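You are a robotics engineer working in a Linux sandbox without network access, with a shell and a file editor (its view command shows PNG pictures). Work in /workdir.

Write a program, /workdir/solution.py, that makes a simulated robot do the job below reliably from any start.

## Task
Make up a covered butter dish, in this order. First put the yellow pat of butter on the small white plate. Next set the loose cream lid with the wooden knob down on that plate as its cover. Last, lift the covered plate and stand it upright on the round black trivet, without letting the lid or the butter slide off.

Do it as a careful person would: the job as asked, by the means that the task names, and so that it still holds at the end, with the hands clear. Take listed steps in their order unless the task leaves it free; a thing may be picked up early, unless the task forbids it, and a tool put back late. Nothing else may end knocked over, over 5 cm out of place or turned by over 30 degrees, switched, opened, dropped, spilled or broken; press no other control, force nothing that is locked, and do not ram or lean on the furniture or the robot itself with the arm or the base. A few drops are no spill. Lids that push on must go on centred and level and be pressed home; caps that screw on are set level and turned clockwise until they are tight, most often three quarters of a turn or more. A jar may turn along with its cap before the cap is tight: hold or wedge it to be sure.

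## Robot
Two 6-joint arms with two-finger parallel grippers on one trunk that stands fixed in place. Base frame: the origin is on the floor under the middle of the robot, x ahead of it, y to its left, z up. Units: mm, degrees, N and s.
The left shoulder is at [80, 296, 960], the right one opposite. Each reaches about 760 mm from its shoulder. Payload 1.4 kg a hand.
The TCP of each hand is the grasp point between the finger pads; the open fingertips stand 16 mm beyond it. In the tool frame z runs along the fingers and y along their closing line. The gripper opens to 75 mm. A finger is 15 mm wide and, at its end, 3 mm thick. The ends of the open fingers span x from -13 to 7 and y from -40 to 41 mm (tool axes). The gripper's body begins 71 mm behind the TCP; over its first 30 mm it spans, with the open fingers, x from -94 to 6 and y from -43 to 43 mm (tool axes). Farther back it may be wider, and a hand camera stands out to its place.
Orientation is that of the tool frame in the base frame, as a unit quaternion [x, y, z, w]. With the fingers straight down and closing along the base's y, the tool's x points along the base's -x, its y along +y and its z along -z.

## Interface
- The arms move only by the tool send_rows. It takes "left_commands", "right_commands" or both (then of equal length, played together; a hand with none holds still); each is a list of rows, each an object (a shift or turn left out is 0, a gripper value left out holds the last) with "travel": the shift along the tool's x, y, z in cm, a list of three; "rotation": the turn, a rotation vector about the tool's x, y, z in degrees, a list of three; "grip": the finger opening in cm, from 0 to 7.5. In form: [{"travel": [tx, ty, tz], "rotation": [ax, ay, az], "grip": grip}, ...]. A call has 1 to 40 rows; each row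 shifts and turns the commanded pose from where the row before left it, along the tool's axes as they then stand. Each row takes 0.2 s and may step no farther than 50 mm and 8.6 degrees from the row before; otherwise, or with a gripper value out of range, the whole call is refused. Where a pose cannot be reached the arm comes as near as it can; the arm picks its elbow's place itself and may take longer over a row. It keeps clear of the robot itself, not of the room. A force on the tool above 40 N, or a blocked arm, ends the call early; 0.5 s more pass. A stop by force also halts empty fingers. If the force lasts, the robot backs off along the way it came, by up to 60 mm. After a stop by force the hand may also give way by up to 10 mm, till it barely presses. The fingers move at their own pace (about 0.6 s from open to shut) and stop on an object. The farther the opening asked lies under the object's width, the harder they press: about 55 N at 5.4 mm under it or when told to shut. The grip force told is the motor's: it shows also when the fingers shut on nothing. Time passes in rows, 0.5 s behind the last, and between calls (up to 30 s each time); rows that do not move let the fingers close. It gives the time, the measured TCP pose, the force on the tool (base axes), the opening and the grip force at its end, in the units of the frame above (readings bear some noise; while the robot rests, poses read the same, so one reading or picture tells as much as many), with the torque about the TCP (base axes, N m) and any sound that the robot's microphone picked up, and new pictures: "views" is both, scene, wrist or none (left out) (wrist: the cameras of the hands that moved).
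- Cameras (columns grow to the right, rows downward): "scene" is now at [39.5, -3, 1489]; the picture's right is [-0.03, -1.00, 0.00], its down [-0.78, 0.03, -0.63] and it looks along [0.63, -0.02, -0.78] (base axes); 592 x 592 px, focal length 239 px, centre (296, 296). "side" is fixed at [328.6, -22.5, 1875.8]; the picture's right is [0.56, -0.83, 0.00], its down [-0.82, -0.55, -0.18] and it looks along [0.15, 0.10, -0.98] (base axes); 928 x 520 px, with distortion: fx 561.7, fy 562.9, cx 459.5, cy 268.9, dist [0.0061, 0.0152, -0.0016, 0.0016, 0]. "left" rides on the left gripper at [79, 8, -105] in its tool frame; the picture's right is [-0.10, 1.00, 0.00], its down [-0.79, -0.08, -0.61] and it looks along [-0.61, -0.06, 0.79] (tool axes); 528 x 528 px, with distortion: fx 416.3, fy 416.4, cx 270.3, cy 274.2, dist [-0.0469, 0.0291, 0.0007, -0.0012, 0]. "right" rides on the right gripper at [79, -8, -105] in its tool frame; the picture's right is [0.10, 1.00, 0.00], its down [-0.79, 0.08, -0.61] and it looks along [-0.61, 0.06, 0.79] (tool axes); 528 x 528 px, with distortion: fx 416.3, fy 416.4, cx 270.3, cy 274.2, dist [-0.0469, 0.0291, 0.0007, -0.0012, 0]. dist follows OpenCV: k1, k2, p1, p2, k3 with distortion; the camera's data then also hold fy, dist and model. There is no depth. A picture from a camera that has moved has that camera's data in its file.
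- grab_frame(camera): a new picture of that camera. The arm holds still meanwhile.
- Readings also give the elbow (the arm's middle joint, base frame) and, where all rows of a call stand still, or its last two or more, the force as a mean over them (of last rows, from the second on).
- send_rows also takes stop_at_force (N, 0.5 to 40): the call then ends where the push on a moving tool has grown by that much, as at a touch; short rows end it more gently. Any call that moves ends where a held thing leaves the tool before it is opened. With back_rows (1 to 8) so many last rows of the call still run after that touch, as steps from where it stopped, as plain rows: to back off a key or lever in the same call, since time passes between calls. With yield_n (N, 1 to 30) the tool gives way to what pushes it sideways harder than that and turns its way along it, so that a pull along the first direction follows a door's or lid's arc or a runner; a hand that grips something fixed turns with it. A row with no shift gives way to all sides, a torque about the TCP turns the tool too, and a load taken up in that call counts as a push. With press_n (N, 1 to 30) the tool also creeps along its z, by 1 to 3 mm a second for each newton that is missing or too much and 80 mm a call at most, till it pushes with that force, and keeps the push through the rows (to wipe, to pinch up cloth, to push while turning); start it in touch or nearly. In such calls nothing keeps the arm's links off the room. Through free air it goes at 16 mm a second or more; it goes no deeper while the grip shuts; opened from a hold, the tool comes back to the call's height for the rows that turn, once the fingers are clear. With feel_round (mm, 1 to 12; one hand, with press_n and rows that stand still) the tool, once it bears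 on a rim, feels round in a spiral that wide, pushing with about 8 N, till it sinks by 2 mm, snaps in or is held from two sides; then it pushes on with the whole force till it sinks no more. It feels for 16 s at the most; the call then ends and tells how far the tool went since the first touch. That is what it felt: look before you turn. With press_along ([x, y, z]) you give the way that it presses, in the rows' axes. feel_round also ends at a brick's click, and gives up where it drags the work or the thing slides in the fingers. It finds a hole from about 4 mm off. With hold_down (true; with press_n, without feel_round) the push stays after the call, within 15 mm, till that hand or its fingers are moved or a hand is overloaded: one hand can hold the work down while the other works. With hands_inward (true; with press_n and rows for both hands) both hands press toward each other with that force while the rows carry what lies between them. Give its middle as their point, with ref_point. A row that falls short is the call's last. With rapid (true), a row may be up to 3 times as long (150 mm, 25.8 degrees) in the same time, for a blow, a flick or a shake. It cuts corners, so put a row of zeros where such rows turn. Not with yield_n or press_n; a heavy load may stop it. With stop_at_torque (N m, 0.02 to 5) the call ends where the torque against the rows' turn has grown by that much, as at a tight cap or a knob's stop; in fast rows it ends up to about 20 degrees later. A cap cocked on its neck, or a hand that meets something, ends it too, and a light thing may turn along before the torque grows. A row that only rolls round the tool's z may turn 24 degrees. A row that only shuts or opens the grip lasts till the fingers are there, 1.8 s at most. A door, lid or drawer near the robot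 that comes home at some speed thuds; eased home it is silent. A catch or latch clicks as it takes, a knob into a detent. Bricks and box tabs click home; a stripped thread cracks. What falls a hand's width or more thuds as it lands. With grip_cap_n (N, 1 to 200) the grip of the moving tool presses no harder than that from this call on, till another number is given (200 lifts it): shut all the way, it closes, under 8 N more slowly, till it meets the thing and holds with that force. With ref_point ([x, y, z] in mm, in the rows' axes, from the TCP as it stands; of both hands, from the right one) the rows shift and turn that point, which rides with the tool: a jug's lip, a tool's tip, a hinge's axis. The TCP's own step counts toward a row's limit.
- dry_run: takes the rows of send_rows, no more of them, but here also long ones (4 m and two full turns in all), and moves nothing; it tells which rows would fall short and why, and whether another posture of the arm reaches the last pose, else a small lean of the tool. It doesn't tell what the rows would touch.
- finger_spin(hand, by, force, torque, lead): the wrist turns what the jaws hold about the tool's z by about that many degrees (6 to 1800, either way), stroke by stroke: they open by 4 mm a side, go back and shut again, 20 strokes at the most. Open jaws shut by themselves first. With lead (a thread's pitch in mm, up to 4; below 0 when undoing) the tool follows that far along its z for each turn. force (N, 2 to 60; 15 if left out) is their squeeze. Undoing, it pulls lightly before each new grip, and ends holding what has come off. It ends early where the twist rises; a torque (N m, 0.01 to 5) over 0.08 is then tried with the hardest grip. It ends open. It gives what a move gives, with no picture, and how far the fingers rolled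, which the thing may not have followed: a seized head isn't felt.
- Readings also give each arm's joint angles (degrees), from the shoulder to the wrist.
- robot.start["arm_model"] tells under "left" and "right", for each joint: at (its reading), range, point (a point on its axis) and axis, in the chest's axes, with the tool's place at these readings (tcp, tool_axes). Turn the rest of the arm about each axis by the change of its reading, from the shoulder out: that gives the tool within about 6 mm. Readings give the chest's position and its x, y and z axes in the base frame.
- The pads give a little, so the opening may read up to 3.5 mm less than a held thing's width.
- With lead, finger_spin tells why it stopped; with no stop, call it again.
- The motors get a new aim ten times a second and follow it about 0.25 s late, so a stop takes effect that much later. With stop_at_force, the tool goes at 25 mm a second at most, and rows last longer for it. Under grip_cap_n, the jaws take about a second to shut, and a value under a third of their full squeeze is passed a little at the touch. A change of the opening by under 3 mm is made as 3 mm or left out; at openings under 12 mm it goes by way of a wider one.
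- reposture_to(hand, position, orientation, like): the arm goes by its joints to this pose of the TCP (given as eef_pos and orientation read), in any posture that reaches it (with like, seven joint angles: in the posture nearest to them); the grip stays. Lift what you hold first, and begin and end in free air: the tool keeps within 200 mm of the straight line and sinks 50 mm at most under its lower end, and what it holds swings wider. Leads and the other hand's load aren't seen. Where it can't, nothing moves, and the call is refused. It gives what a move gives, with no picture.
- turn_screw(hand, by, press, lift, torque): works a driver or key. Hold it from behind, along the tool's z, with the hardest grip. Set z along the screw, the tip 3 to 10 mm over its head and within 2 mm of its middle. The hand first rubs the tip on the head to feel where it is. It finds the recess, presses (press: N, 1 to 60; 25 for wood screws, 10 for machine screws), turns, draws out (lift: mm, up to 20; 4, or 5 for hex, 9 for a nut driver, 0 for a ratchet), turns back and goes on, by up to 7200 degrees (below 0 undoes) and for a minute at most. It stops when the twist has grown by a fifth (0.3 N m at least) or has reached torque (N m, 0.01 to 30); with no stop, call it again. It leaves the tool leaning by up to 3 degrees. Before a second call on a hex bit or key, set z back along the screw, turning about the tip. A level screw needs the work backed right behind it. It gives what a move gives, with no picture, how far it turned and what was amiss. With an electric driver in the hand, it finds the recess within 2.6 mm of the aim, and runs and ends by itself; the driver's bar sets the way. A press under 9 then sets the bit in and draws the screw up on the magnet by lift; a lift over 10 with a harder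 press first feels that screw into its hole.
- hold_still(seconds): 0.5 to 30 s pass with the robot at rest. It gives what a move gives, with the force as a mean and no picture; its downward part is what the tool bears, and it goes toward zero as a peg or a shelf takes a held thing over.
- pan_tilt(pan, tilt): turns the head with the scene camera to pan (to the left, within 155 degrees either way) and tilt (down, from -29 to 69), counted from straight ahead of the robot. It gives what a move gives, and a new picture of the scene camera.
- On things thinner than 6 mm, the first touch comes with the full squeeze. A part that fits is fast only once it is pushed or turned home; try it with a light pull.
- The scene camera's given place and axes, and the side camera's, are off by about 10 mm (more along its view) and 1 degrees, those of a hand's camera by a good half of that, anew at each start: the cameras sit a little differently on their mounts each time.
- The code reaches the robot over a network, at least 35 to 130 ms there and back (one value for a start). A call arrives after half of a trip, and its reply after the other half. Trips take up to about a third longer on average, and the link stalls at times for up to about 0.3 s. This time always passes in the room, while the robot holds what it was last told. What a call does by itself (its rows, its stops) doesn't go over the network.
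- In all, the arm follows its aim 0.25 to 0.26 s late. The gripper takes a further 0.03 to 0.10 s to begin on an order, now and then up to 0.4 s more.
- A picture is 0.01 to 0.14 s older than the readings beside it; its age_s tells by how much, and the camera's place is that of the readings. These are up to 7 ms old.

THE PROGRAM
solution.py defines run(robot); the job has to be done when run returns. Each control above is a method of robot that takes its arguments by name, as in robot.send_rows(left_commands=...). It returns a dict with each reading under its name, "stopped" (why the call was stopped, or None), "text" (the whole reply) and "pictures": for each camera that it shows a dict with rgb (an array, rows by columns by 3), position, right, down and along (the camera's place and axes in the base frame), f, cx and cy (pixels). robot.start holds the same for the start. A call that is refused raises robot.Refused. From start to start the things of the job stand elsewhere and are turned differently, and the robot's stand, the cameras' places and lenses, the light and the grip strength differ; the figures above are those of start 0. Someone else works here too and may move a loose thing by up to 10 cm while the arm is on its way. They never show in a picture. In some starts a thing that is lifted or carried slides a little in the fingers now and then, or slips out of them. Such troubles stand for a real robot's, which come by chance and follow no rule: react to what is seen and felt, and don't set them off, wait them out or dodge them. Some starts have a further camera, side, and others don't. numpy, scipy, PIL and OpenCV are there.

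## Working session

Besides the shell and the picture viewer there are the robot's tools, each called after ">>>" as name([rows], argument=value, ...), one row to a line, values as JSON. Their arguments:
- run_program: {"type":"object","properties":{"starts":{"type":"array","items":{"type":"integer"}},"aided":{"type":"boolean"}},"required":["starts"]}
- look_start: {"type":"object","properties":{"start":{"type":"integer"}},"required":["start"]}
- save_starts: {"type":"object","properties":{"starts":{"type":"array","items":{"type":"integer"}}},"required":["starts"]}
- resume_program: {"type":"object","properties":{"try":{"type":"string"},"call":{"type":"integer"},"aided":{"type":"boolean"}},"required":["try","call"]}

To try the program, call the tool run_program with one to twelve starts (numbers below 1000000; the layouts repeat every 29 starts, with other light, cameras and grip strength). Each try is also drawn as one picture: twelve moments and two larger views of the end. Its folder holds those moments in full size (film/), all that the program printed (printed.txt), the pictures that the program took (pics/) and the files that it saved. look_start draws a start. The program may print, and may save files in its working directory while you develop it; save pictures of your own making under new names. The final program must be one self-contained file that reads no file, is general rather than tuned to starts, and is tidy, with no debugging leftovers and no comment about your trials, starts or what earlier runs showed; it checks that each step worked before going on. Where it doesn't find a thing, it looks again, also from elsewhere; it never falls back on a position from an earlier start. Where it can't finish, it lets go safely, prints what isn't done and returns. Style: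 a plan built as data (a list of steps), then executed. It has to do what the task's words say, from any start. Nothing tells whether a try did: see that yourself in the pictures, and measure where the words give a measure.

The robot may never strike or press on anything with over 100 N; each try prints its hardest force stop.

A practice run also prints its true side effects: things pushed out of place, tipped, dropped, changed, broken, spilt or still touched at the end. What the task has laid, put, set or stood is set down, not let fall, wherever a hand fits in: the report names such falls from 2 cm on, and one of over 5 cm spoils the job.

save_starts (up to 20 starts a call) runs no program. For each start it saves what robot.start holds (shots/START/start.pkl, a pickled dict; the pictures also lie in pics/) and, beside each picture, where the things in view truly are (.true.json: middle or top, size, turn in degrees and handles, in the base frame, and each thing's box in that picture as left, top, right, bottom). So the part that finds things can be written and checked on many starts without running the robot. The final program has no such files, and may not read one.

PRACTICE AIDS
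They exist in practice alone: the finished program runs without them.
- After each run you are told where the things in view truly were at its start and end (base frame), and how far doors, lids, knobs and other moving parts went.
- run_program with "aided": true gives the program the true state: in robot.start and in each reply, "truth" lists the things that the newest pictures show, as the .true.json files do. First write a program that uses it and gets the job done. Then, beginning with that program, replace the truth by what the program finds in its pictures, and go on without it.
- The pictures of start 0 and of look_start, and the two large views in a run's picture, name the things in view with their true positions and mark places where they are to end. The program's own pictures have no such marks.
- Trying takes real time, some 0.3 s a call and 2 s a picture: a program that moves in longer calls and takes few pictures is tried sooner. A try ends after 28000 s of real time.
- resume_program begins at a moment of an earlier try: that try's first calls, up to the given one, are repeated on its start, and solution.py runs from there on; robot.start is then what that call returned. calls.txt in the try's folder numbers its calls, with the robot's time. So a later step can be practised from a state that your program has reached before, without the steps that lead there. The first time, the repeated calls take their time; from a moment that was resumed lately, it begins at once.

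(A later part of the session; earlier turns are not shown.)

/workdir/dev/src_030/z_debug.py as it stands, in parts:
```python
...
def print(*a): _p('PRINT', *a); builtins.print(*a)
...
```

View /workdir/runs/031_start137/film.png

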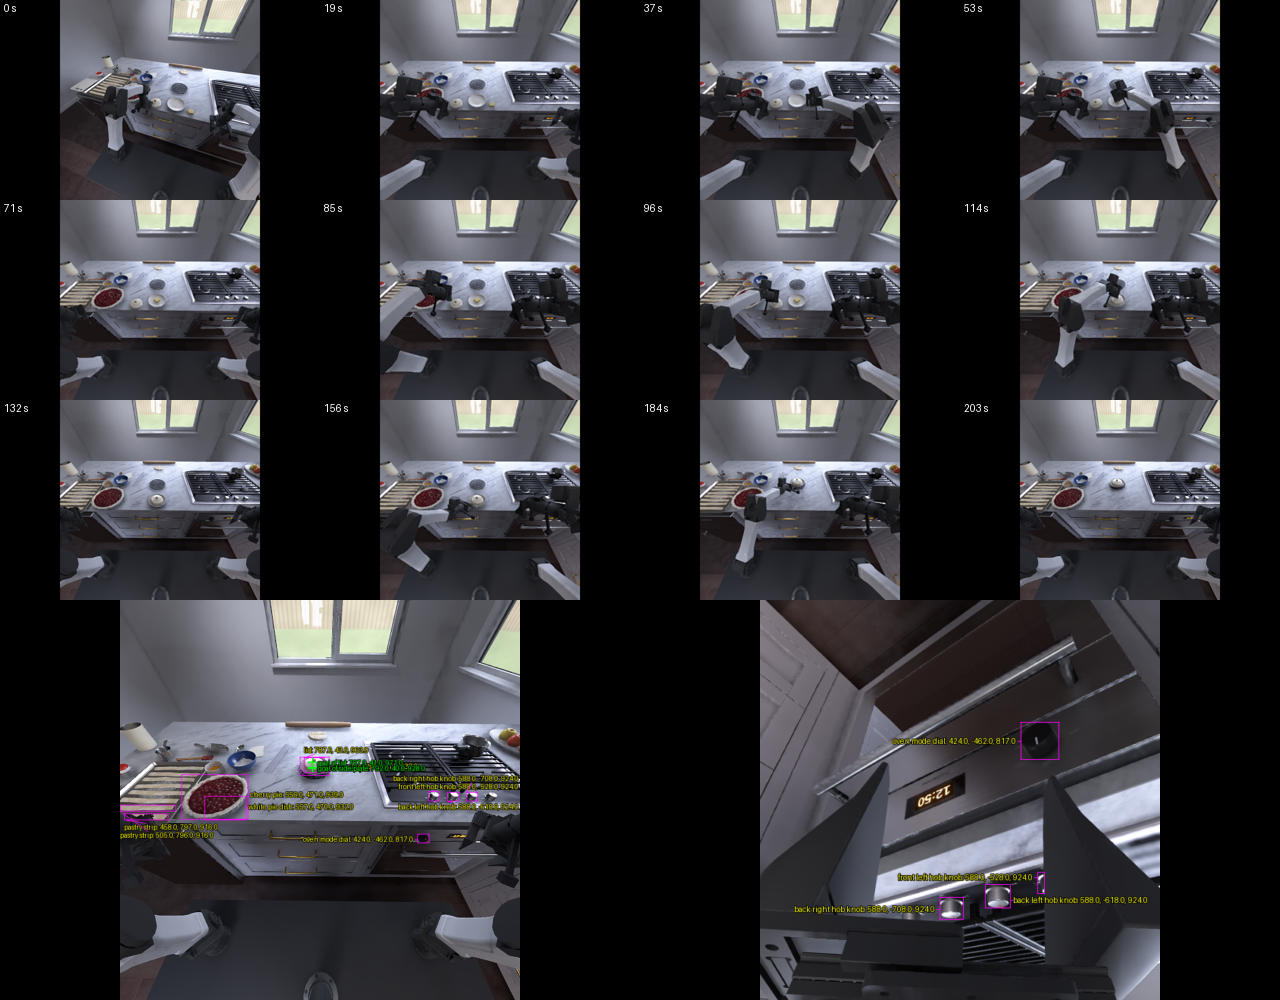

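>>> run_program(starts=[153,154,155,156,157,158,159,160,161,162,163,164])

```text
start 153: the program ran to its end; ended at 200 s after 141 calls; force stops 0; side effects: none; picture: runs/032_start153/film.png
truly, at the start (base frame, mm): butter pat middle [537.0, -361.0, 921.0]; butter plate top [499.0, -183.0, 916.0], turned -62.0 degrees; lid middle [568.0, 20.0, 932.0], turned -90.0 degrees; side plate middle [499.0, -183.0, 920.0], turned -62.0 degrees; trivet top [770.0, -135.0, 928.0], turned -172.0 degrees; oven mode dial middle [324.0, -662.0, 817.0], turned to 0.0 degrees (shut 0.0, open 270.0); front left hob knob middle [488.0, -728.0, 924.0], turned to 0.0 degrees (shut 0.0, open 180.0); white pie dish middle [613.0, 270.0, 932.0], turned -90.0 degrees; cherry pie middle [613.0, 270.0, 939.0], turned -90.0 degrees; back left hob knob middle [488.0, -818.0, 924.0], turned to 0.0 degrees (shut 0.0, open 180.0); back right hob knob middle [488.0, -908.0, 924.0], turned to 0.0 degrees (shut 0.0, open 180.0); pastry strip middle [514.0, 597.0, 916.0]; oven temperature dial middle [324.0, -1002.0, 817.0], turned to 0.0 degrees (shut 0.0, open 260.0); pastry strip middle [561.0, 596.0, 916.0]; oven door middle [353.0, -832.0, 530.0], turned to -0.0 degrees (shut 0.0, open 88.0); baking unit top drawer middle [581.0, -60.0, 744.0], slid to 0.0 (shut 0.0, open 420.0)
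truly, at the end (base frame, mm): butter pat middle [761.0, -126.0, 945.0]; butter plate top [762.0, -132.0, 934.0], turned -63.0 degrees; lid middle [762.0, -133.0, 963.0], turned -110.0 degrees; side plate middle [762.0, -132.0, 938.0], turned -63.0 degrees; trivet top [770.0, -135.0, 928.0], turned -172.0 degrees; oven mode dial middle [324.0, -662.0, 817.0], turned to 0.0 degrees (shut 0.0, open 270.0); pastry strip middle [514.0, 597.0, 916.0]; pastry strip middle [561.0, 596.0, 916.0]; front left hob knob middle [488.0, -728.0, 924.0], turned to 0.0 degrees (shut 0.0, open 180.0); pastry strip middle [605.0, 600.0, 916.0]; cherry pie middle [613.0, 270.0, 939.0], turned -90.0 degrees; white pie dish middle [613.0, 270.0, 932.0], turned -90.0 degrees; pastry strip middle [654.0, 597.0, 916.0]; back left hob knob middle [488.0, -818.0, 924.0], turned to 0.0 degrees (shut 0.0, open 180.0)
truly, parts that move: oven mode dial turns from 0 (shut) to 270 (open) degrees: 0 at the start, 0 to 0 on the way, 0 at the end; front left hob knob turns from 0 (shut) to 180 (open) degrees: 0 at the start, 0 to 0 on the way, 0 at the end; back left hob knob turns from 0 (shut) to 180 (open) degrees: 0 at the start, 0 to 0 on the way, 0 at the end; back right hob knob turns from 0 (shut) to 180 (open) degrees: 0 at the start, 0 to 0 on the way, 0 at the end; oven temperature dial turns from 0 (shut) to 260 (open) degrees: 0 at the start, 0 to 0 on the way, 0 at the end; oven door turns from 0 (shut) to 88 (open) degrees: -0 at the start, -0 to -0 on the way, -0 at the end; baking unit top drawer slides from 0 (shut) to 420 (open) mm: 0 at the start, 0 to 0 on the way, 0 at the end
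The covered dish is on the trivet.

start 154: the program ran to its end; ended at 201 s after 137 calls; force stops 0; side effects: none; picture: runs/032_start154/film.png
truly, at the start (base frame, mm): butter pat middle [392.0, -210.0, 921.0]; butter plate top [531.0, -59.0, 916.0], turned 86.0 degrees; lid middle [528.0, 170.0, 932.0], turned -90.0 degrees; side plate middle [531.0, -59.0, 920.0], turned 86.0 degrees; trivet top [745.0, -142.0, 928.0], turned 9.0 degrees; oven mode dial middle [274.0, -512.0, 817.0], turned to 0.0 degrees (shut 0.0, open 270.0); front left hob knob middle [438.0, -578.0, 924.0], turned to 0.0 degrees (shut 0.0, open 180.0); cherry pie middle [573.0, 420.0, 939.0], turned -90.0 degrees; white pie dish middle [573.0, 420.0, 932.0], turned -90.0 degrees; baking unit top drawer middle [531.0, 90.0, 744.0], slid to 0.0 (shut 0.0, open 420.0)
truly, at the end (base frame, mm): butter pat middle [741.0, -139.0, 945.0]; butter plate top [739.0, -141.0, 934.0], turned 72.0 degrees; lid middle [744.0, -140.0, 963.0], turned -126.0 degrees; side plate middle [739.0, -141.0, 938.0], turned 72.0 degrees; trivet top [745.0, -142.0, 928.0], turned 9.0 degrees; oven mode dial middle [274.0, -512.0, 817.0], turned to 0.0 degrees (shut 0.0, open 270.0); front left hob knob middle [438.0, -578.0, 924.0], turned to 0.0 degrees (shut 0.0, open 180.0); back left hob knob middle [438.0, -668.0, 924.0], turned to 0.0 degrees (shut 0.0, open 180.0); cherry pie middle [573.0, 420.0, 939.0], turned -90.0 degrees; white pie dish middle [573.0, 420.0, 932.0], turned -90.0 degrees; pastry strip middle [474.0, 747.0, 916.0]; pastry strip middle [521.0, 746.0, 916.0]; oven temperature dial middle [274.0, -852.0, 817.0], turned to 0.0 degrees (shut 0.0,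 open 260.0)
truly, parts that move: oven mode dial turns from 0 (shut) to 270 (open) degrees: 0 at the start, 0 to 0 on the way, 0 at the end; front left hob knob turns from 0 (shut) to 180 (open) degrees: 0 at the start, 0 to 0 on the way, 0 at the end; baking unit top drawer slides from 0 (shut) to 420 (open) mm: 0 at the start, 0 to 0 on the way, 0 at the end; back left hob knob turns from 0 (shut) to 180 (open) degrees: 0 at the start, 0 to 0 on the way, 0 at the end; back right hob knob turns from 0 (shut) to 180 (open) degrees: 0 at the start, 0 to 0 on the way, 0 at the end; front right hob knob turns from 0 (shut) to 180 (open) degrees: 0 at the start, 0 to 0 on the way, 0 at the end; oven temperature dial turns from 0 (shut) to 260 (open) degrees: 0 at the start, 0 to 0 on the way, 0 at the end
The covered dish is on the trivet.

start 155: the program ran to its end; ended at 360 s after 238 calls; force stops 0; side effects: none; picture: runs/032_start155/film.png
truly, at the start (base frame, mm): butter pat middle [644.0, -353.0, 921.0]; butter plate top [448.0, -149.0, 916.0], turned -108.0 degrees; lid middle [541.0, 20.0, 932.0], turned -90.0 degrees; side plate middle [448.0, -149.0, 920.0], turned -108.0 degrees; trivet top [835.0, -220.0, 928.0], turned -109.0 degrees; white pie dish middle [586.0, 270.0, 932.0], turned -90.0 degrees; cherry pie middle [586.0, 270.0, 939.0], turned -90.0 degrees; oven mode dial middle [324.0, -662.0, 817.0], turned to 0.0 degrees (shut 0.0, open 270.0); pastry strip middle [487.0, 597.0, 916.0]; pastry strip middle [534.0, 596.0, 916.0]; front left hob knob middle [488.0, -728.0, 924.0], turned to 0.0 degrees (shut 0.0, open 180.0); pastry strip middle [578.0, 600.0, 916.0]; pastry strip middle [627.0, 597.0, 916.0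]
truly, at the end (base frame, mm): butter pat middle [828.0, -216.0, 945.0]; butter plate top [829.0, -218.0, 934.0], turned -122.0 degrees; lid middle [823.0, -221.0, 964.0], turned -115.0 degrees; side plate middle [829.0, -218.0, 938.0], turned -122.0 degrees; trivet top [835.0, -220.0, 928.0], turned -109.0 degrees; oven mode dial middle [324.0, -662.0, 817.0], turned to 0.0 degrees (shut 0.0, open 270.0); pastry strip middle [487.0, 597.0, 916.0]; pastry strip middle [534.0, 596.0, 916.0]; front left hob knob middle [488.0, -728.0, 924.0], turned to 0.0 degrees (shut 0.0, open 180.0); pastry strip middle [578.0, 600.0, 916.0]; cherry pie middle [586.0, 270.0, 939.0], turned -90.0 degrees; white pie dish middle [586.0, 270.0, 932.0], turned -90.0 degrees; pastry strip middle [627.0, 597.0, 916.0]
truly, parts that move: oven mode dial turns from 0 (shut) to 270 (open) degrees: 0 at the start, 0 to 0 on the way, 0 at the end; front left hob knob turns from 0 (shut) to 180 (open) degrees: 0 at the start, 0 to 0 on the way, 0 at the end; back left hob knob turns from 0 (shut) to 180 (open) degrees: 0 at the start, 0 to 0 on the way, 0 at the end; baking unit top drawer slides from 0 (shut) to 420 (open) mm: 0 at the start, 0 to 0 on the way, 0 at the end
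Setback: the right arm was stopped: stopped in row 10 (right hand): the held thing left the tool; the commanded pose is now the measured one
Setback: the right arm was stopped: stopped in row 9 (right hand): the held thing left the tool; the commanded pose is now the measured one
The covered dish is on the trivet.

start 156: the program ran to its end; ended at 201 s after 134 calls; force stops 0; side effects: none; picture: runs/032_start156/film.png
truly, at the start (base frame, mm): butter pat middle [460.0, -260.0, 921.0]; butter plate top [464.0, -62.0, 916.0], turned -92.0 degrees; lid middle [463.0, 170.0, 932.0], turned -90.0 degrees; side plate middle [464.0, -62.0, 920.0], turned -92.0 degrees; trivet top [675.0, -111.0, 928.0], turned -11.0 degrees; oven mode dial middle [374.0, -512.0, 817.0], turned to 0.0 degrees (shut 0.0, open 270.0); white pie dish middle [508.0, 420.0, 932.0], turned -90.0 degrees; cherry pie middle [508.0, 420.0, 939.0], turned -90.0 degrees; front left hob knob middle [538.0, -578.0, 924.0], turned to 0.0 degrees (shut 0.0, open 180.0); baking unit top drawer middle [631.0, 90.0, 744.0], slid to 0.0 (shut 0.0, open 420.0); trivet middle [675.0, -111.0, 919.0], turned -11.0 degrees; back left hob knob middle [538.0, -668.0, 924.0], turned to 0.0 degrees (shut 0.0, open 180.0)
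truly, at the end (base frame, mm): butter pat middle [670.0, -111.0, 945.0]; butter plate top [668.0, -111.0, 934.0], turned -84.0 degrees; lid middle [670.0, -108.0, 963.0], turned -103.0 degrees; side plate middle [668.0, -111.0, 938.0], turned -84.0 degrees; trivet top [675.0, -111.0, 928.0], turned -11.0 degrees; oven mode dial middle [374.0, -512.0, 817.0], turned to 0.0 degrees (shut 0.0, open 270.0); cherry pie middle [509.0, 420.0, 939.0], turned -90.0 degrees; white pie dish middle [508.0, 420.0, 932.0], turned -90.0 degrees; front left hob knob middle [538.0, -578.0, 924.0], turned to 0.0 degrees (shut 0.0, open 180.0); pastry strip middle [409.0, 747.0, 916.0]; pastry strip middle [456.0, 746.0, 916.0]; back left hob knob middle [538.0, -668.0, 924.0], turned to 0.0 degrees (shut 0.0, open 180.0); pastry strip middle [500.0, 750.0, 916.0]; pastry strip middle [549.0, 747.0, 916.0]; back right hob knob middle [538.0, -758.0, 924.0], turned to 0.0 degrees (shut 0.0, open 180.0)
truly, parts that move: oven mode dial turns from 0 (shut) to 270 (open) degrees: 0 at the start, 0 to 0 on the way, 0 at the end; front left hob knob turns from 0 (shut) to 180 (open) degrees: 0 at the start, 0 to 0 on the way, 0 at the end; baking unit top drawer slides from 0 (shut) to 420 (open) mm: 0 at the start, 0 to 0 on the way, 0 at the end; back left hob knob turns from 0 (shut) to 180 (open) degrees: 0 at the start, 0 to 0 on the way, 0 at the end; back right hob knob turns from 0 (shut) to 180 (open) degrees: 0 at the start, 0 to 0 on the way, 0 at the end
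The covered dish is on the trivet.

start 157: the program ran to its end; ended at 207 s after 147 calls; force stops 0; side effects: none; picture: runs/032_start157/film.png
truly, at the start (base frame, mm): butter pat middle [573.0, -176.0, 921.0]; butter plate top [428.0, 16.0, 916.0], turned -24.0 degrees; lid middle [530.0, 220.0, 932.0], turned -90.0 degrees; side plate middle [428.0, 16.0, 920.0], turned -24.0 degrees; trivet top [745.0, -78.0, 928.0], turned 19.0 degrees; oven mode dial middle [324.0, -462.0, 817.0], turned to 0.0 degrees (shut 0.0, open 270.0); baking unit top drawer middle [581.0, 140.0, 744.0], slid to 0.0 (shut 0.0, open 420.0); cherry pie middle [575.0, 470.0, 939.0], turned -90.0 degrees
truly, at the end (base frame, mm): butter pat middle [741.0, -74.0, 945.0]; butter plate top [740.0, -76.0, 934.0], turned -46.0 degrees; lid middle [740.0, -74.0, 964.0], turned -137.0 degrees; side plate middle [740.0, -76.0, 938.0], turned -46.0 degrees; trivet top [745.0, -78.0, 928.0], turned 19.0 degrees; oven mode dial middle [324.0, -462.0, 817.0], turned to 0.0 degrees (shut 0.0, open 270.0); front left hob knob middle [488.0, -528.0, 924.0], turned to 0.0 degrees (shut 0.0, open 180.0); back left hob knob middle [488.0, -618.0, 924.0], turned to 0.0 degrees (shut 0.0, open 180.0); cherry pie middle [575.0, 470.0, 939.0], turned -90.0 degrees; white pie dish middle [575.0, 470.0, 932.0], turned -90.0 degrees; back right hob knob middle [488.0, -708.0, 924.0], turned to 0.0 degrees (shut 0.0, open 180.0); oven temperature dial middle [324.0, -802.0, 817.0], turned to 0.0 degrees (shut 0.0, open 260.0); front right hob knob middle [488.0, -798.0, 924.0], turned to 0.0 degrees (shut 0.0, open 180.0); pastry strip middle [475.0, 797.0, 916.0]
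truly, parts that move: oven mode dial turns from 0 (shut) to 270 (open) degrees: 0 at the start, 0 to 0 on the way, 0 at the end; baking unit top drawer slides from 0 (shut) to 420 (open) mm: 0 at the start, 0 to 0 on the way, 0 at the end; front left hob knob turns from 0 (shut) to 180 (open) degrees: 0 at the start, 0 to 0 on the way, 0 at the end; back left hob knob turns from 0 (shut) to 180 (open) degrees: 0 at the start, 0 to 0 on the way, 0 at the end; back right hob knob turns from 0 (shut) to 180 (open) degrees: 0 at the start, 0 to 0 on the way, 0 at the end; front right hob knob turns from 0 (shut) to 180 (open) degrees: 0 at the start, 0 to 0 on the way, 0 at the end; oven temperature dial turns from 0 (shut) to 260 (open) degrees: 0 at the start, 0 to 0 on the way, 0 at the end
The covered dish is on the trivet.

start 158: the program ran to its end; ended at 209 s after 147 calls; force stops 0; side effects: none; picture: runs/032_start158/film.png
truly, at the start (base frame, mm): butter pat middle [489.0, -130.0, 921.0]; butter plate top [442.0, 97.0, 916.0], turned 83.0 degrees; lid middle [490.0, 353.0, 932.0], turned -90.0 degrees; side plate middle [442.0, 97.0, 920.0], turned 83.0 degrees; trivet top [699.0, 155.0, 928.0], turned 18.0 degrees; oven mode dial middle [324.0, -362.0, 817.0], turned to 0.0 degrees (shut 0.0, open 270.0); front left hob knob middle [488.0, -428.0, 924.0], turned to 0.0 degrees (shut 0.0, open 180.0); baking unit top drawer middle [581.0, 240.0, 744.0], slid to 0.0 (shut 0.0, open 420.0); back left hob knob middle [488.0, -518.0, 924.0], turned to 0.0 degrees (shut 0.0, open 180.0); trivet middle [699.0, 155.0, 919.0], turned 18.0 degrees; back right hob knob middle [488.0, -608.0, 924.0], turned to 0.0 degrees (shut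 0.0, open 180.0); cherry pie middle [535.0, 603.0, 939.0], turned -90.0 degrees
truly, at the end (base frame, mm): butter pat middle [687.0, 155.0, 945.0]; butter plate top [691.0, 152.0, 934.0], turned 98.0 degrees; lid middle [692.0, 154.0, 963.0], turned -109.0 degrees; side plate middle [691.0, 152.0, 938.0], turned 98.0 degrees; trivet top [699.0, 155.0, 928.0], turned 18.0 degrees; oven mode dial middle [324.0, -362.0, 817.0], turned to 0.0 degrees (shut 0.0, open 270.0); front left hob knob middle [488.0, -428.0, 924.0], turned to 0.0 degrees (shut 0.0, open 180.0); back left hob knob middle [488.0, -518.0, 924.0], turned to 0.0 degrees (shut 0.0, open 180.0); back right hob knob middle [488.0, -608.0, 924.0], turned to 0.0 degrees (shut 0.0, open 180.0); cherry pie middle [535.0, 603.0, 939.0], turned -90.0 degrees; oven temperature dial middle [324.0, -702.0, 817.0], turned to 0.0 degrees (shut 0.0, open 260.0); white pie dish middle [535.0, 603.0, 932.0], turned -90.0 degrees; front right hob knob middle [488.0, -698.0, 924.0], turned to 0.0 degrees (shut 0.0, open 180.0)
truly, parts that move: oven mode dial turns from 0 (shut) to 270 (open) degrees: 0 at the start, 0 to 0 on the way, 0 at the end; front left hob knob turns from 0 (shut) to 180 (open) degrees: 0 at the start, 0 to 0 on the way, 0 at the end; baking unit top drawer slides from 0 (shut) to 420 (open) mm: 0 at the start, 0 to 0 on the way, 0 at the end; back left hob knob turns from 0 (shut) to 180 (open) degrees: 0 at the start, 0 to 0 on the way, 0 at the end; back right hob knob turns from 0 (shut) to 180 (open) degrees: 0 at the start, 0 to 0 on the way, 0 at the end; oven temperature dial turns from 0 (shut) to 260 (open) degrees: 0 at the start, 0 to 0 on the way, 0 at the end; front right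 hob knob turns from 0 (shut) to 180 (open) degrees: 0 at the start, 0 to 0 on the way, 0 at the end
The covered dish is on the trivet.

start 159: the program ran to its end; ended at 200 s after 145 calls; force stops 0; side effects: none; picture: runs/032_start159/film.png
truly, at the start (base frame, mm): butter pat middle [552.0, -94.0, 921.0]; butter plate top [566.0, 205.0, 916.0], turned -174.0 degrees; lid middle [576.0, 370.0, 932.0], turned -90.0 degrees; side plate middle [566.0, 205.0, 920.0], turned -174.0 degrees; trivet top [788.0, 185.0, 928.0], turned 66.0 degrees; oven mode dial middle [474.0, -312.0, 817.0], turned to 0.0 degrees (shut 0.0, open 270.0); front left hob knob middle [638.0, -378.0, 924.0], turned to 0.0 degrees (shut 0.0, open 180.0); back left hob knob middle [638.0, -468.0, 924.0], turned to 0.0 degrees (shut 0.0, open 180.0); back right hob knob middle [638.0, -558.0, 924.0], turned to 0.0 degrees (shut 0.0, open 180.0); baking unit top drawer middle [731.0, 290.0, 744.0], slid to 0.0 (shut 0.0, open 420.0); cherry pie middle [621.0, 620.0, 939.0], turned -90.0 degrees; trivet middle [788.0, 185.0, 919.0], turned 66.0 degrees; oven door middle [503.0, -482.0, 530.0], turned to -0.0 degrees (shut 0.0, open 88.0)
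truly, at the end (base frame, mm): butter pat middle [781.0, 179.0, 945.0]; butter plate top [785.0, 182.0, 934.0], turned -174.0 degrees; lid middle [778.0, 183.0, 964.0], turned -106.0 degrees; side plate middle [785.0, 182.0, 938.0], turned -174.0 degrees; trivet top [788.0, 185.0, 928.0], turned 66.0 degrees; oven mode dial middle [474.0, -312.0, 817.0], turned to 0.0 degrees (shut 0.0, open 270.0); oven temperature dial middle [474.0, -652.0, 817.0], turned to 0.0 degrees (shut 0.0, open 260.0); back left hob knob middle [638.0, -468.0, 924.0], turned to 0.0 degrees (shut 0.0, open 180.0); front left hob knob middle [638.0, -378.0, 924.0], turned to 0.0 degrees (shut 0.0, open 180.0); back right hob knob middle [638.0, -558.0, 924.0], turned to 0.0 degrees (shut 0.0, open 180.0); cherry pie middle [621.0, 620.0, 939.0], turned -90.0 degrees; white pie dish middle [621.0, 620.0, 932.0], turned -90.0 degrees
truly, parts that move: oven mode dial turns from 0 (shut) to 270 (open) degrees: 0 at the start, 0 to 0 on the way, 0 at the end; front left hob knob turns from 0 (shut) to 180 (open) degrees: 0 at the start, 0 to 0 on the way, 0 at the end; back left hob knob turns from 0 (shut) to 180 (open) degrees: 0 at the start, 0 to 0 on the way, 0 at the end; back right hob knob turns from 0 (shut) to 180 (open) degrees: 0 at the start, 0 to 0 on the way, 0 at the end; baking unit top drawer slides from 0 (shut) to 420 (open) mm: 0 at the start, 0 to 0 on the way, 0 at the end; oven door turns from 0 (shut) to 88 (open) degrees: -0 at the start, -0 to -0 on the way, -0 at the end; oven temperature dial turns from 0 (shut) to 260 (open) degrees: 0 at the start, 0 to 0 on the way, 0 at the end; front right hob knob turns from 0 (shut) to 180 (open) degrees: 0 at the start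, 0 to 0 on the way, 0 at the end
The covered dish is on the trivet.

start 160: the program ran to its end; ended at 302 s after 204 calls; force stops 0; side effects: none; picture: runs/032_start160/film.png
truly, at the start (base frame, mm): butter pat middle [505.0, -149.0, 921.0]; butter plate top [568.0, 16.0, 916.0], turned 153.0 degrees; lid middle [590.0, 245.0, 932.0], turned -90.0 degrees; side plate middle [568.0, 16.0, 920.0], turned 153.0 degrees; trivet top [790.0, -88.0, 928.0], turned 4.0 degrees; oven mode dial middle [424.0, -362.0, 817.0], turned to 0.0 degrees (shut 0.0, open 270.0); front left hob knob middle [588.0, -428.0, 924.0], turned to 0.0 degrees (shut 0.0, open 180.0); back left hob knob middle [588.0, -518.0, 924.0], turned to 0.0 degrees (shut 0.0, open 180.0); white pie dish middle [635.0, 495.0, 932.0], turned -90.0 degrees; cherry pie middle [635.0, 495.0, 939.0], turned -90.0 degrees; baking unit top drawer middle [681.0, 240.0, 744.0], slid to 0.0 (shut 0.0, open 420.0); back right hob knob middle [588.0, -608.0, 924.0], turned to 0.0 degrees (shut 0.0, open 180.0); oven door middle [453.0, -532.0, 530.0], turned to -0.0 degrees (shut 0.0, open 88.0); hob grate middle [824.0, -384.0, 931.0], turned -90.0 degrees; front right hob knob middle [588.0, -698.0, 924.0], turned to 0.0 degrees (shut 0.0, open 180.0); trivet middle [790.0, -88.0, 919.0], turned 4.0 degrees
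truly, at the end (base frame, mm): butter pat middle [786.0, -84.0, 945.0]; butter plate top [784.0, -87.0, 934.0], turned 138.0 degrees; lid middle [788.0, -87.0, 964.0], turned -124.0 degrees; side plate middle [784.0, -87.0, 938.0], turned 138.0 degrees; trivet top [790.0, -88.0, 928.0], turned 4.0 degrees; oven mode dial middle [424.0, -362.0, 817.0], turned to 0.0 degrees (shut 0.0, open 270.0); front left hob knob middle [588.0, -428.0, 924.0], turned to 0.0 degrees (shut 0.0, open 180.0); back left hob knob middle [588.0, -518.0, 924.0], turned to 0.0 degrees (shut 0.0, open 180.0); oven temperature dial middle [424.0, -702.0, 817.0], turned to 0.0 degrees (shut 0.0, open 260.0); back right hob knob middle [588.0, -608.0, 924.0], turned to 0.0 degrees (shut 0.0, open 180.0); cherry pie middle [635.0, 495.0, 939.0], turned -90.0 degrees; white pie dish middle [635.0, 495.0, 932.0], turned -90.0 degrees; front right hob knob middle [588.0, -698.0, 924.0], turned to 0.0 degrees (shut 0.0, open 180.0)
truly, parts that move: oven mode dial turns from 0 (shut) to 270 (open) degrees: 0 at the start, 0 to 0 on the way, 0 at the end; front left hob knob turns from 0 (shut) to 180 (open) degrees: 0 at the start, 0 to 0 on the way, 0 at the end; back left hob knob turns from 0 (shut) to 180 (open) degrees: 0 at the start, 0 to 0 on the way, 0 at the end; baking unit top drawer slides from 0 (shut) to 420 (open) mm: 0 at the start, 0 to 0 on the way, 0 at the end; back right hob knob turns from 0 (shut) to 180 (open) degrees: 0 at the start, 0 to 0 on the way, 0 at the end; oven door turns from 0 (shut) to 88 (open) degrees: -0 at the start, -0 to -0 on the way, -0 at the end; front right hob knob turns from 0 (shut) to 180 (open) degrees: 0 at the start, 0 to 0 on the way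, 0 at the end; oven temperature dial turns from 0 (shut) to 260 (open) degrees: 0 at the start, 0 to 0 on the way, 0 at the end
Setback: the left arm was stopped: stopped in row 8 (left hand): the held thing left the tool; the commanded pose is now the measured one
Setback: the left arm was stopped: stopped in row 1 (left hand): the held thing left the tool; the commanded pose is now the measured one
Setback: the left arm was stopped: stopped in row 9 (left hand): the held thing left the tool; the commanded pose is now the measured one
The covered dish is on the trivet.

start 161: the program ran to its end; ended at 200 s after 143 calls; force stops 0; side effects: none; picture: runs/032_start161/film.png
truly, at the start (base frame, mm): butter pat middle [606.0, -63.0, 921.0]; butter plate top [446.0, 69.0, 916.0], turned -107.0 degrees; lid middle [581.0, 270.0, 932.0], turned -90.0 degrees; side plate middle [446.0, 69.0, 920.0], turned -107.0 degrees; trivet top [765.0, 12.0, 928.0], turned 163.0 degrees; oven mode dial middle [274.0, -412.0, 817.0], turned to 0.0 degrees (shut 0.0, open 270.0); front left hob knob middle [438.0, -478.0, 924.0], turned to 0.0 degrees (shut 0.0, open 180.0); back left hob knob middle [438.0, -568.0, 924.0], turned to 0.0 degrees (shut 0.0, open 180.0); baking unit top drawer middle [531.0, 190.0, 744.0], slid to 0.0 (shut 0.0, open 420.0); cherry pie middle [626.0, 520.0, 939.0], turned -90.0 degrees; white pie dish middle [626.0, 520.0, 932.0], turned -90.0 degrees
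truly, at the end (base frame, mm): butter pat middle [758.0, 12.0, 945.0]; butter plate top [761.0, 11.0, 934.0], turned -97.0 degrees; lid middle [762.0, 12.0, 965.0], turned -109.0 degrees; side plate middle [761.0, 11.0, 938.0], turned -97.0 degrees; trivet top [765.0, 12.0, 928.0], turned 163.0 degrees; oven mode dial middle [274.0, -412.0, 817.0], turned to 0.0 degrees (shut 0.0, open 270.0); front left hob knob middle [438.0, -478.0, 924.0], turned to 0.0 degrees (shut 0.0, open 180.0); back left hob knob middle [438.0, -568.0, 924.0], turned to 0.0 degrees (shut 0.0, open 180.0); back right hob knob middle [438.0, -658.0, 924.0], turned to 0.0 degrees (shut 0.0, open 180.0); oven temperature dial middle [274.0, -752.0, 817.0], turned to 0.0 degrees (shut 0.0, open 260.0); front right hob knob middle [438.0, -748.0, 924.0], turned to 0.0 degrees (shut 0.0, open 180.0); cherry pie middle [626.0, 520.0, 939.0], turned -90.0 degrees; white pie dish middle [626.0, 520.0, 932.0], turned -90.0 degrees
truly, parts that move: oven mode dial turns from 0 (shut) to 270 (open) degrees: 0 at the start, 0 to 0 on the way, 0 at the end; front left hob knob turns from 0 (shut) to 180 (open) degrees: 0 at the start, 0 to 0 on the way, 0 at the end; back left hob knob turns from 0 (shut) to 180 (open) degrees: 0 at the start, 0 to 0 on the way, 0 at the end; baking unit top drawer slides from 0 (shut) to 420 (open) mm: 0 at the start, 0 to 0 on the way, 0 at the end; oven temperature dial turns from 0 (shut) to 260 (open) degrees: 0 at the start, 0 to 0 on the way, 0 at the end; back right hob knob turns from 0 (shut) to 180 (open) degrees: 0 at the start, 0 to 0 on the way, 0 at the end; front right hob knob turns from 0 (shut) to 180 (open) degrees: 0 at the start, 0 to 0 on the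 way, 0 at the end
The covered dish is on the trivet.

start 162: the program ran to its end; ended at 208 s after 146 calls; force stops 0; side effects: none; picture: runs/032_start162/film.png
truly, at the start (base frame, mm): butter pat middle [614.0, -262.0, 921.0]; butter plate top [540.0, -73.0, 916.0], turned 99.0 degrees; lid middle [568.0, 120.0, 932.0], turned -90.0 degrees; side plate middle [540.0, -73.0, 920.0], turned 99.0 degrees; trivet top [823.0, -170.0, 928.0], turned 0.0 degrees; oven mode dial middle [324.0, -562.0, 817.0], turned to 0.0 degrees (shut 0.0, open 270.0); cherry pie middle [613.0, 370.0, 939.0], turned -90.0 degrees; baking unit top drawer middle [581.0, 40.0, 744.0], slid to 0.0 (shut 0.0, open 420.0); front left hob knob middle [488.0, -628.0, 924.0], turned to 0.0 degrees (shut 0.0, open 180.0)
truly, at the end (base frame, mm): butter pat middle [820.0, -162.0, 945.0]; butter plate top [820.0, -166.0, 934.0], turned 84.0 degrees; lid middle [821.0, -169.0, 963.0], turned -118.0 degrees; side plate middle [820.0, -166.0, 938.0], turned 84.0 degrees; trivet top [823.0, -170.0, 928.0], turned 0.0 degrees; oven mode dial middle [324.0, -562.0, 817.0], turned to 0.0 degrees (shut 0.0, open 270.0); front left hob knob middle [488.0, -628.0, 924.0], turned to 0.0 degrees (shut 0.0, open 180.0); back left hob knob middle [488.0, -718.0, 924.0], turned to 0.0 degrees (shut 0.0, open 180.0); pastry strip middle [514.0, 697.0, 916.0]; cherry pie middle [613.0, 370.0, 939.0], turned -90.0 degrees; white pie dish middle [613.0, 370.0, 932.0], turned -90.0 degrees; pastry strip middle [561.0, 696.0, 916.0]; back right hob knob middle [488.0, -808.0, 924.0], turned to 0.0 degrees (shut 0.0, open 180.0); pastry strip middle [605.0, 700.0, 916.0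]
truly, parts that move: oven mode dial turns from 0 (shut) to 270 (open) degrees: 0 at the start, 0 to 0 on the way, 0 at the end; baking unit top drawer slides from 0 (shut) to 420 (open) mm: 0 at the start, 0 to 0 on the way, 0 at the end; front left hob knob turns from 0 (shut) to 180 (open) degrees: 0 at the start, 0 to 0 on the way, 0 at the end; back left hob knob turns from 0 (shut) to 180 (open) degrees: 0 at the start, 0 to 0 on the way, 0 at the end; back right hob knob turns from 0 (shut) to 180 (open) degrees: 0 at the start, 0 to 0 on the way, 0 at the end; baking unit middle drawer slides from 0 (shut) to 420 (open) mm: 0 at the start, 0 to 0 on the way, 0 at the end
The covered dish is on the trivet.

start 163: the program ran to its end; ended at 191 s after 142 calls; force stops 0; side effects: none; picture: runs/032_start163/film.png
truly, at the start (base frame, mm): butter pat middle [505.0, -89.0, 921.0]; butter plate top [537.0, 193.0, 916.0], turned 87.0 degrees; lid middle [513.0, 370.0, 932.0], turned -90.0 degrees; side plate middle [537.0, 193.0, 920.0], turned 87.0 degrees; trivet top [817.0, 133.0, 928.0], turned -123.0 degrees; back left hob knob middle [438.0, -468.0, 924.0], turned to 0.0 degrees (shut 0.0, open 180.0); front left hob knob middle [438.0, -378.0, 924.0], turned to 0.0 degrees (shut 0.0, open 180.0); back right hob knob middle [438.0, -558.0, 924.0], turned to 0.0 degrees (shut 0.0, open 180.0); oven mode dial middle [274.0, -312.0, 817.0], turned to 0.0 degrees (shut 0.0, open 270.0); oven temperature dial middle [274.0, -652.0, 817.0], turned to 0.0 degrees (shut 0.0, open 260.0); baking unit top drawer middle [531.0, 290.0, 744.0], slid to 0.0 (shut 0.0, open 420.0); cherry pie middle [558.0, 620.0, 939.0], turned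 -90.0 degrees; white pie dish middle [558.0, 620.0, 932.0], turned -90.0 degrees
truly, at the end (base frame, mm): butter pat middle [813.0, 136.0, 945.0]; butter plate top [815.0, 133.0, 934.0], turned 88.0 degrees; lid middle [820.0, 137.0, 963.0], turned -108.0 degrees; side plate middle [815.0, 133.0, 938.0], turned 88.0 degrees; trivet top [817.0, 133.0, 928.0], turned -123.0 degrees; back left hob knob middle [438.0, -468.0, 924.0], turned to 0.0 degrees (shut 0.0, open 180.0); front left hob knob middle [438.0, -378.0, 924.0], turned to 0.0 degrees (shut 0.0, open 180.0); back right hob knob middle [438.0, -558.0, 924.0], turned to 0.0 degrees (shut 0.0, open 180.0); oven mode dial middle [274.0, -312.0, 817.0], turned to 0.0 degrees (shut 0.0, open 270.0); oven temperature dial middle [274.0, -652.0, 817.0], turned to 0.0 degrees (shut 0.0, open 260.0); front right hob knob middle [438.0, -648.0, 924.0], turned to 0.0 degrees (shut 0.0, open 180.0); cherry pie middle [558.0, 620.0, 939.0], turned -90.0 degrees; white pie dish middle [558.0, 620.0, 932.0], turned -90.0 degrees
truly, parts that move: back left hob knob turns from 0 (shut) to 180 (open) degrees: 0 at the start, 0 to 0 on the way, 0 at the end; front left hob knob turns from 0 (shut) to 180 (open) degrees: 0 at the start, 0 to 0 on the way, 0 at the end; back right hob knob turns from 0 (shut) to 180 (open) degrees: 0 at the start, 0 to 0 on the way, 0 at the end; oven mode dial turns from 0 (shut) to 270 (open) degrees: 0 at the start, 0 to 0 on the way, 0 at the end; oven temperature dial turns from 0 (shut) to 260 (open) degrees: 0 at the start, 0 to 0 on the way, 0 at the end; baking unit top drawer slides from 0 (shut) to 420 (open) mm: 0 at the start, 0 to 0 on the way, 0 at the end; baking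 unit middle drawer slides from 0 (shut) to 420 (open) mm: 0 at the start, 0 to 0 on the way, 0 at the end; front right hob knob turns from 0 (shut) to 180 (open) degrees: 0 at the start, 0 to 0 on the way, 0 at the end
The covered dish is on the trivet.

start 164: the program ran to its end; ended at 204 s after 144 calls; force stops 0; side effects: none; picture: runs/032_start164/film.png
truly, at the start (base frame, mm): butter pat middle [414.0, -430.0, 921.0]; butter plate top [530.0, -222.0, 916.0], turned -9.0 degrees; lid middle [490.0, 51.0, 932.0], turned -90.0 degrees; side plate middle [530.0, -222.0, 920.0], turned -9.0 degrees; trivet top [824.0, -169.0, 928.0], turned 23.0 degrees; oven mode dial middle [324.0, -662.0, 817.0], turned to 0.0 degrees (shut 0.0, open 270.0); white pie dish middle [535.0, 301.0, 932.0], turned -90.0 degrees; cherry pie middle [535.0, 301.0, 939.0], turned -90.0 degrees; front left hob knob middle [488.0, -728.0, 924.0], turned to 0.0 degrees (shut 0.0, open 180.0); back left hob knob middle [488.0, -818.0, 924.0], turned to 0.0 degrees (shut 0.0, open 180.0); back right hob knob middle [488.0, -908.0, 924.0], turned to 0.0 degrees (shut 0.0, open 180.0); pastry strip middle [436.0, 628.0, 916.0]; pastry strip middle [483.0, 627.0, 916.0]; oven door middle [353.0, -832.0, 530.0], turned to -0.0 degrees (shut 0.0, open 88.0); baking unit top drawer middle [581.0, -60.0, 744.0], slid to 0.0 (shut 0.0, open 420.0); pastry strip middle [527.0, 631.0, 916.0]
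truly, at the end (base frame, mm): butter pat middle [814.0, -159.0, 945.0]; butter plate top [821.0, -165.0, 934.0], turned -8.0 degrees; lid middle [818.0, -161.0, 964.0], turned -118.0 degrees; side plate middle [821.0, -165.0, 938.0], turned -8.0 degrees; trivet top [824.0, -169.0, 928.0], turned 23.0 degrees; pastry strip middle [436.0, 628.0, 916.0]; oven mode dial middle [324.0, -662.0, 817.0], turned to 0.0 degrees (shut 0.0, open 270.0); pastry strip middle [483.0, 627.0, 916.0]; cherry pie middle [535.0, 301.0, 939.0], turned -90.0 degrees; white pie dish middle [535.0, 301.0, 932.0], turned -90.0 degrees; pastry strip middle [527.0, 631.0, 916.0]; front left hob knob middle [488.0, -728.0, 924.0], turned to 0.0 degrees (shut 0.0, open 180.0); pastry strip middle [576.0, 628.0, 916.0]; baking sheet middle [600.0, 629.0, 919.0], turned 0.0 degrees; pastry strip middle [624.0, 625.0, 916.0]
truly, parts that move: oven mode dial turns from 0 (shut) to 270 (open) degrees: 0 at the start, 0 to 0 on the way, 0 at the end; front left hob knob turns from 0 (shut) to 180 (open) degrees: 0 at the start, 0 to 0 on the way, 0 at the end; back left hob knob turns from 0 (shut) to 180 (open) degrees: 0 at the start, 0 to 0 on the way, 0 at the end; back right hob knob turns from 0 (shut) to 180 (open) degrees: 0 at the start, 0 to 0 on the way, 0 at the end; oven door turns from 0 (shut) to 88 (open) degrees: -0 at the start, -0 to -0 on the way, -0 at the end; baking unit top drawer slides from 0 (shut) to 420 (open) mm: 0 at the start, 0 to 0 on the way, 0 at the end
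The covered dish is on the trivet.
```

```bash
cd /workdir; md5sum solution.py runs/031_start136/solution.py runs/032_start155/solution.py; head -3 runs/032_start155/calls.txt | cut -c1-200; for s in 155 160; do echo "== $s"; grep -nE "grip_cap|left the tool|pan_tilt" runs/032_start$s/calls.txt | cut -c1-170; done
```

```text
69415878bdeb408ff4c269855b5872e7  solution.py
69415878bdeb408ff4c269855b5872e7  runs/031_start136/solution.py
69415878bdeb408ff4c269855b5872e7  runs/032_start155/solution.py
1 1.6 s send_rows
2 4.6 s send_rows
3 6.6 s send_rows
== 155
5:5 10.8 s pan_tilt
52:52 78.4 s pan_tilt
84:84 135.8 s pan_tilt
114:114 178.9 s pan_tilt
144:144 228.5 s pan_tilt
180:180 283.9 s pan_tilt
238:238 359.7 s pan_tilt
== 160
5:5 10.0 s pan_tilt
50:50 75.4 s pan_tilt
76:76 119.2 s pan_tilt
107:107 168.3 s pan_tilt
148:148 225.4 s pan_tilt
204:204 302.1 s pan_tilt
```

View /workdir/runs/032_start155/film.png

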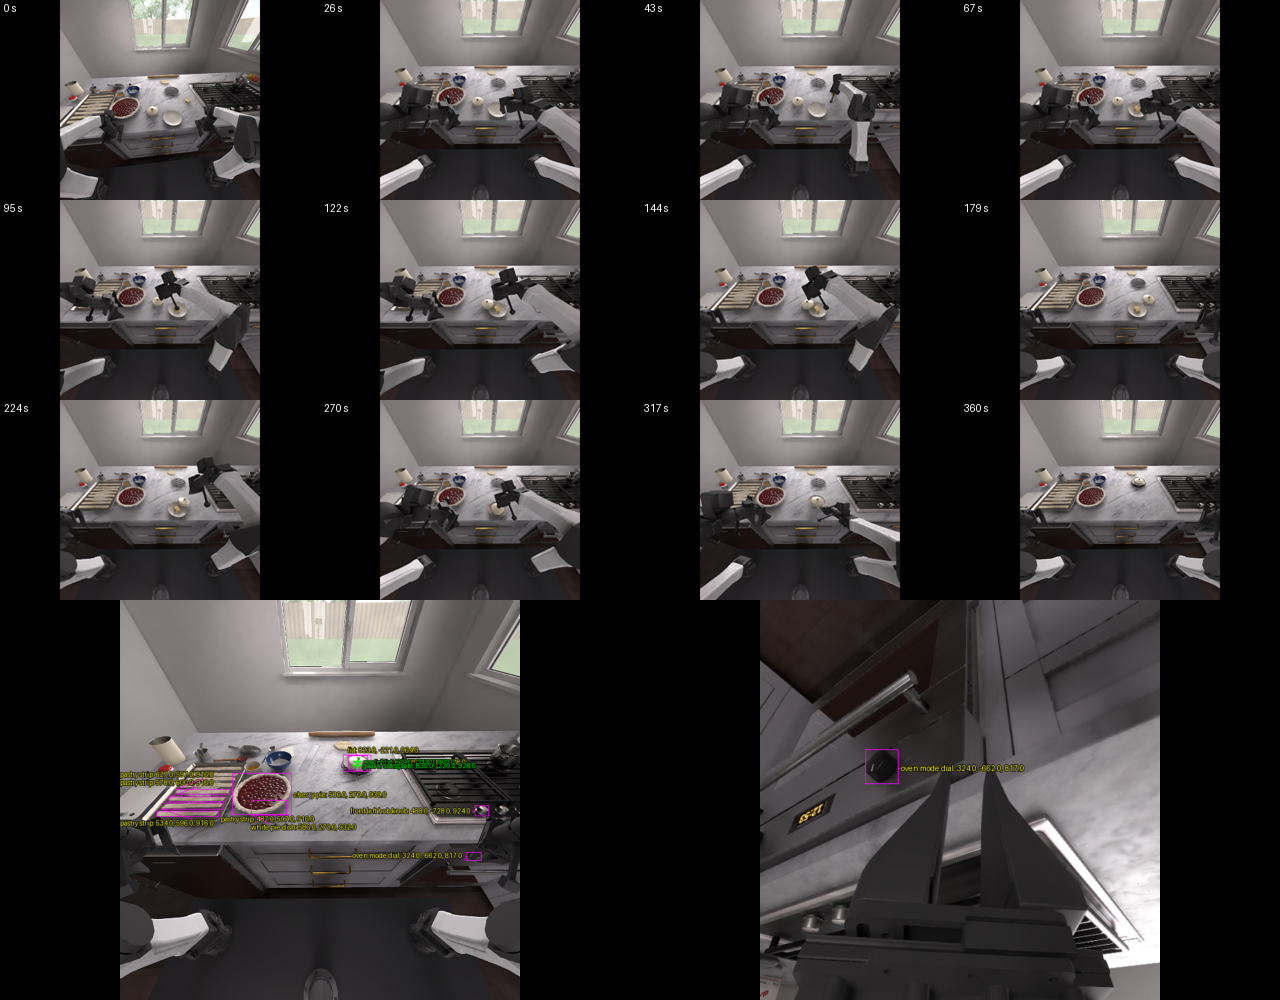

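```bash
cd /workdir; python - <<'EOF'
import glob,cv2,numpy as np
fs=[f for f in sorted(glob.glob('runs/032_start160/pics/*scene*.png'))]; print(fs)
ims=[cv2.resize(cv2.imread(f)[170:350,200:380],(360,360),interpolation=cv2.INTER_CUBIC) for f in fs[-5:]]
cv2.imwrite('pics/m.png',np.hstack(ims))
EOF
sed -n '190,204p' runs/032_start160/calls.txt | tr '\n' ';'; echo; sed -n '128,148p' runs/032_start160/calls.txt | tr '\n' ';'
```

```text
['runs/032_start160/pics/000_scene.png', 'runs/032_start160/pics/006_scene.png', 'runs/032_start160/pics/061_scene.png', 'runs/032_start160/pics/093_scene.png', 'runs/032_start160/pics/129_scene.png', 'runs/032_start160/pics/175_scene.png', 'runs/032_start160/pics/236_scene.png']
190 277.8 s send_rows;191 277.9 s grab_frame;192 278.3 s grab_frame;193 279.7 s send_rows;194 281.7 s send_rows;195 283.7 s send_rows;196 284.5 s send_rows;197 285.3 s send_rows;198 286.1 s send_rows;199 288.1 s send_rows;200 290.1 s send_rows;201 290.1 s grab_frame;202 295.5 s send_rows;203 301.1 s send_rows;204 302.1 s pan_tilt;
128 196.5 s grab_frame;129 196.8 s grab_frame;130 199.3 s send_rows;131 199.4 s grab_frame;132 199.6 s grab_frame;133 202.1 s send_rows;134 202.2 s grab_frame;135 202.5 s grab_frame;136 204.2 s send_rows;137 205.0 s send_rows;138 205.1 s grab_frame;139 205.3 s grab_frame;140 206.4 s send_rows;141 207.8 s send_rows;142 209.8 s send_rows;143 211.8 s send_rows;144 213.8 s send_rows;145 213.8 s grab_frame;146 219.3 s send_rows;147 224.3 s send_rows;148 225.4 s pan_tilt;
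```

View /workdir/pics/m.png

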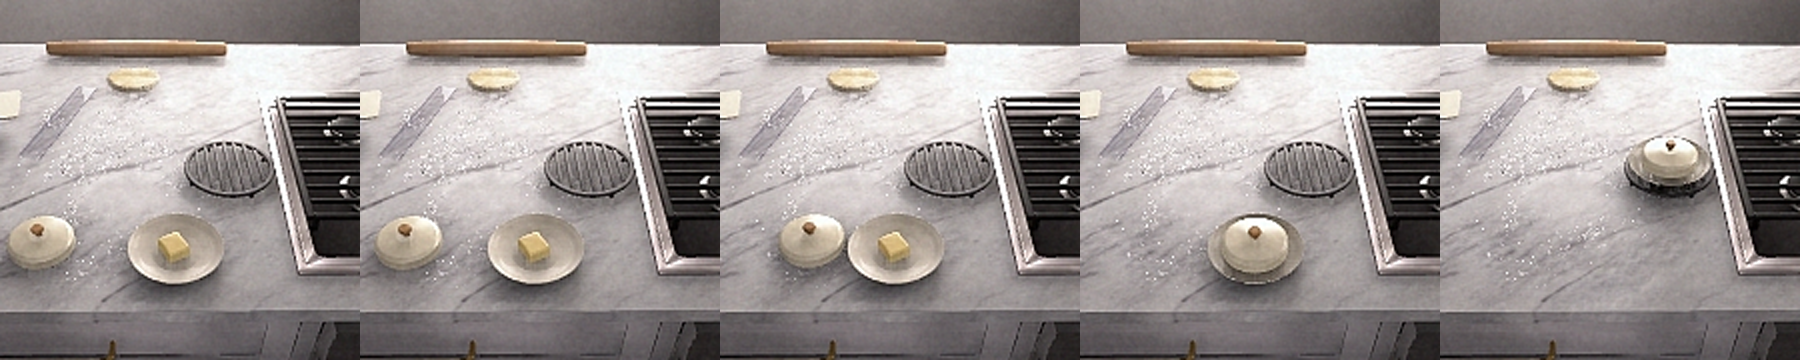

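```bash
cd /workdir; sed -n '64,76p' runs/032_start160/calls.txt | tr '\n' ';'; echo; sed -n '94,107p' runs/032_start160/calls.txt | tr '\n' ';'; echo; ls; head -12 solution.py; tail -28 solution.py
```

```text
64 95.5 s send_rows;65 96.5 s send_rows;66 96.6 s grab_frame;67 99.8 s send_rows;68 102.9 s send_rows;69 103.8 s send_rows;70 105.0 s send_rows;71 107.0 s send_rows;72 109.0 s send_rows;73 109.0 s grab_frame;74 113.0 s send_rows;75 118.1 s send_rows;76 119.2 s pan_tilt;
94 141.6 s grab_frame;95 144.5 s send_rows;96 146.9 s send_rows;97 146.9 s grab_frame;98 147.2 s grab_frame;99 150.5 s send_rows;100 152.3 s send_rows;101 153.5 s send_rows;102 155.5 s send_rows;103 157.5 s send_rows;104 157.5 s grab_frame;105 162.2 s send_rows;106 167.2 s send_rows;107 168.3 s pan_tilt;
dev
pics
runs
sheet.py
shots
solution.py
start0
"""Make up a covered butter dish: butter on the plate, lid on the plate, plate on the trivet.

PLAN lists the steps and Job carries them out, looking over the counter after each one.
The things are found by fitting their outlines to the pictures of the head and hand cameras.
Every fit also corrects the arms' joint readings. Units are mm, degrees and N.
"""
from collections import Counter
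from dataclasses import dataclass, replace
from itertools import product
from typing import Callable, NamedTuple

import cv2
                return option
            except Setback:
                continue
        raise Setback(f'no arm can reach far enough to {step.words}')

    def execute(self, plan, rounds=22):
        """Look, do the first step that is not yet done, and look again."""
        left = plan
        for spare_rounds in reversed(range(rounds)):
            try:
                self.recover()
                self.survey()
                left = self.undone(plan)
                if not left or spare_rounds < 2 or any(arm.knocks > 1 for arm in self.arms):
                    break
                step = self.prepare(left[0])
                self.take(step)
                self.covered = self.covered or step is STEPS['lid']
                self.carry()
                self.release()
                self.done[step.words] += 1
            except (Setback, self.robot.Refused) as setback:
                print('Setback:', setback)
        print('Not done: ' + '; '.join(step.words for step in left) if left else 'The covered dish is on the trivet.')


def run(robot):
    Job(robot).execute(PLAN)
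```

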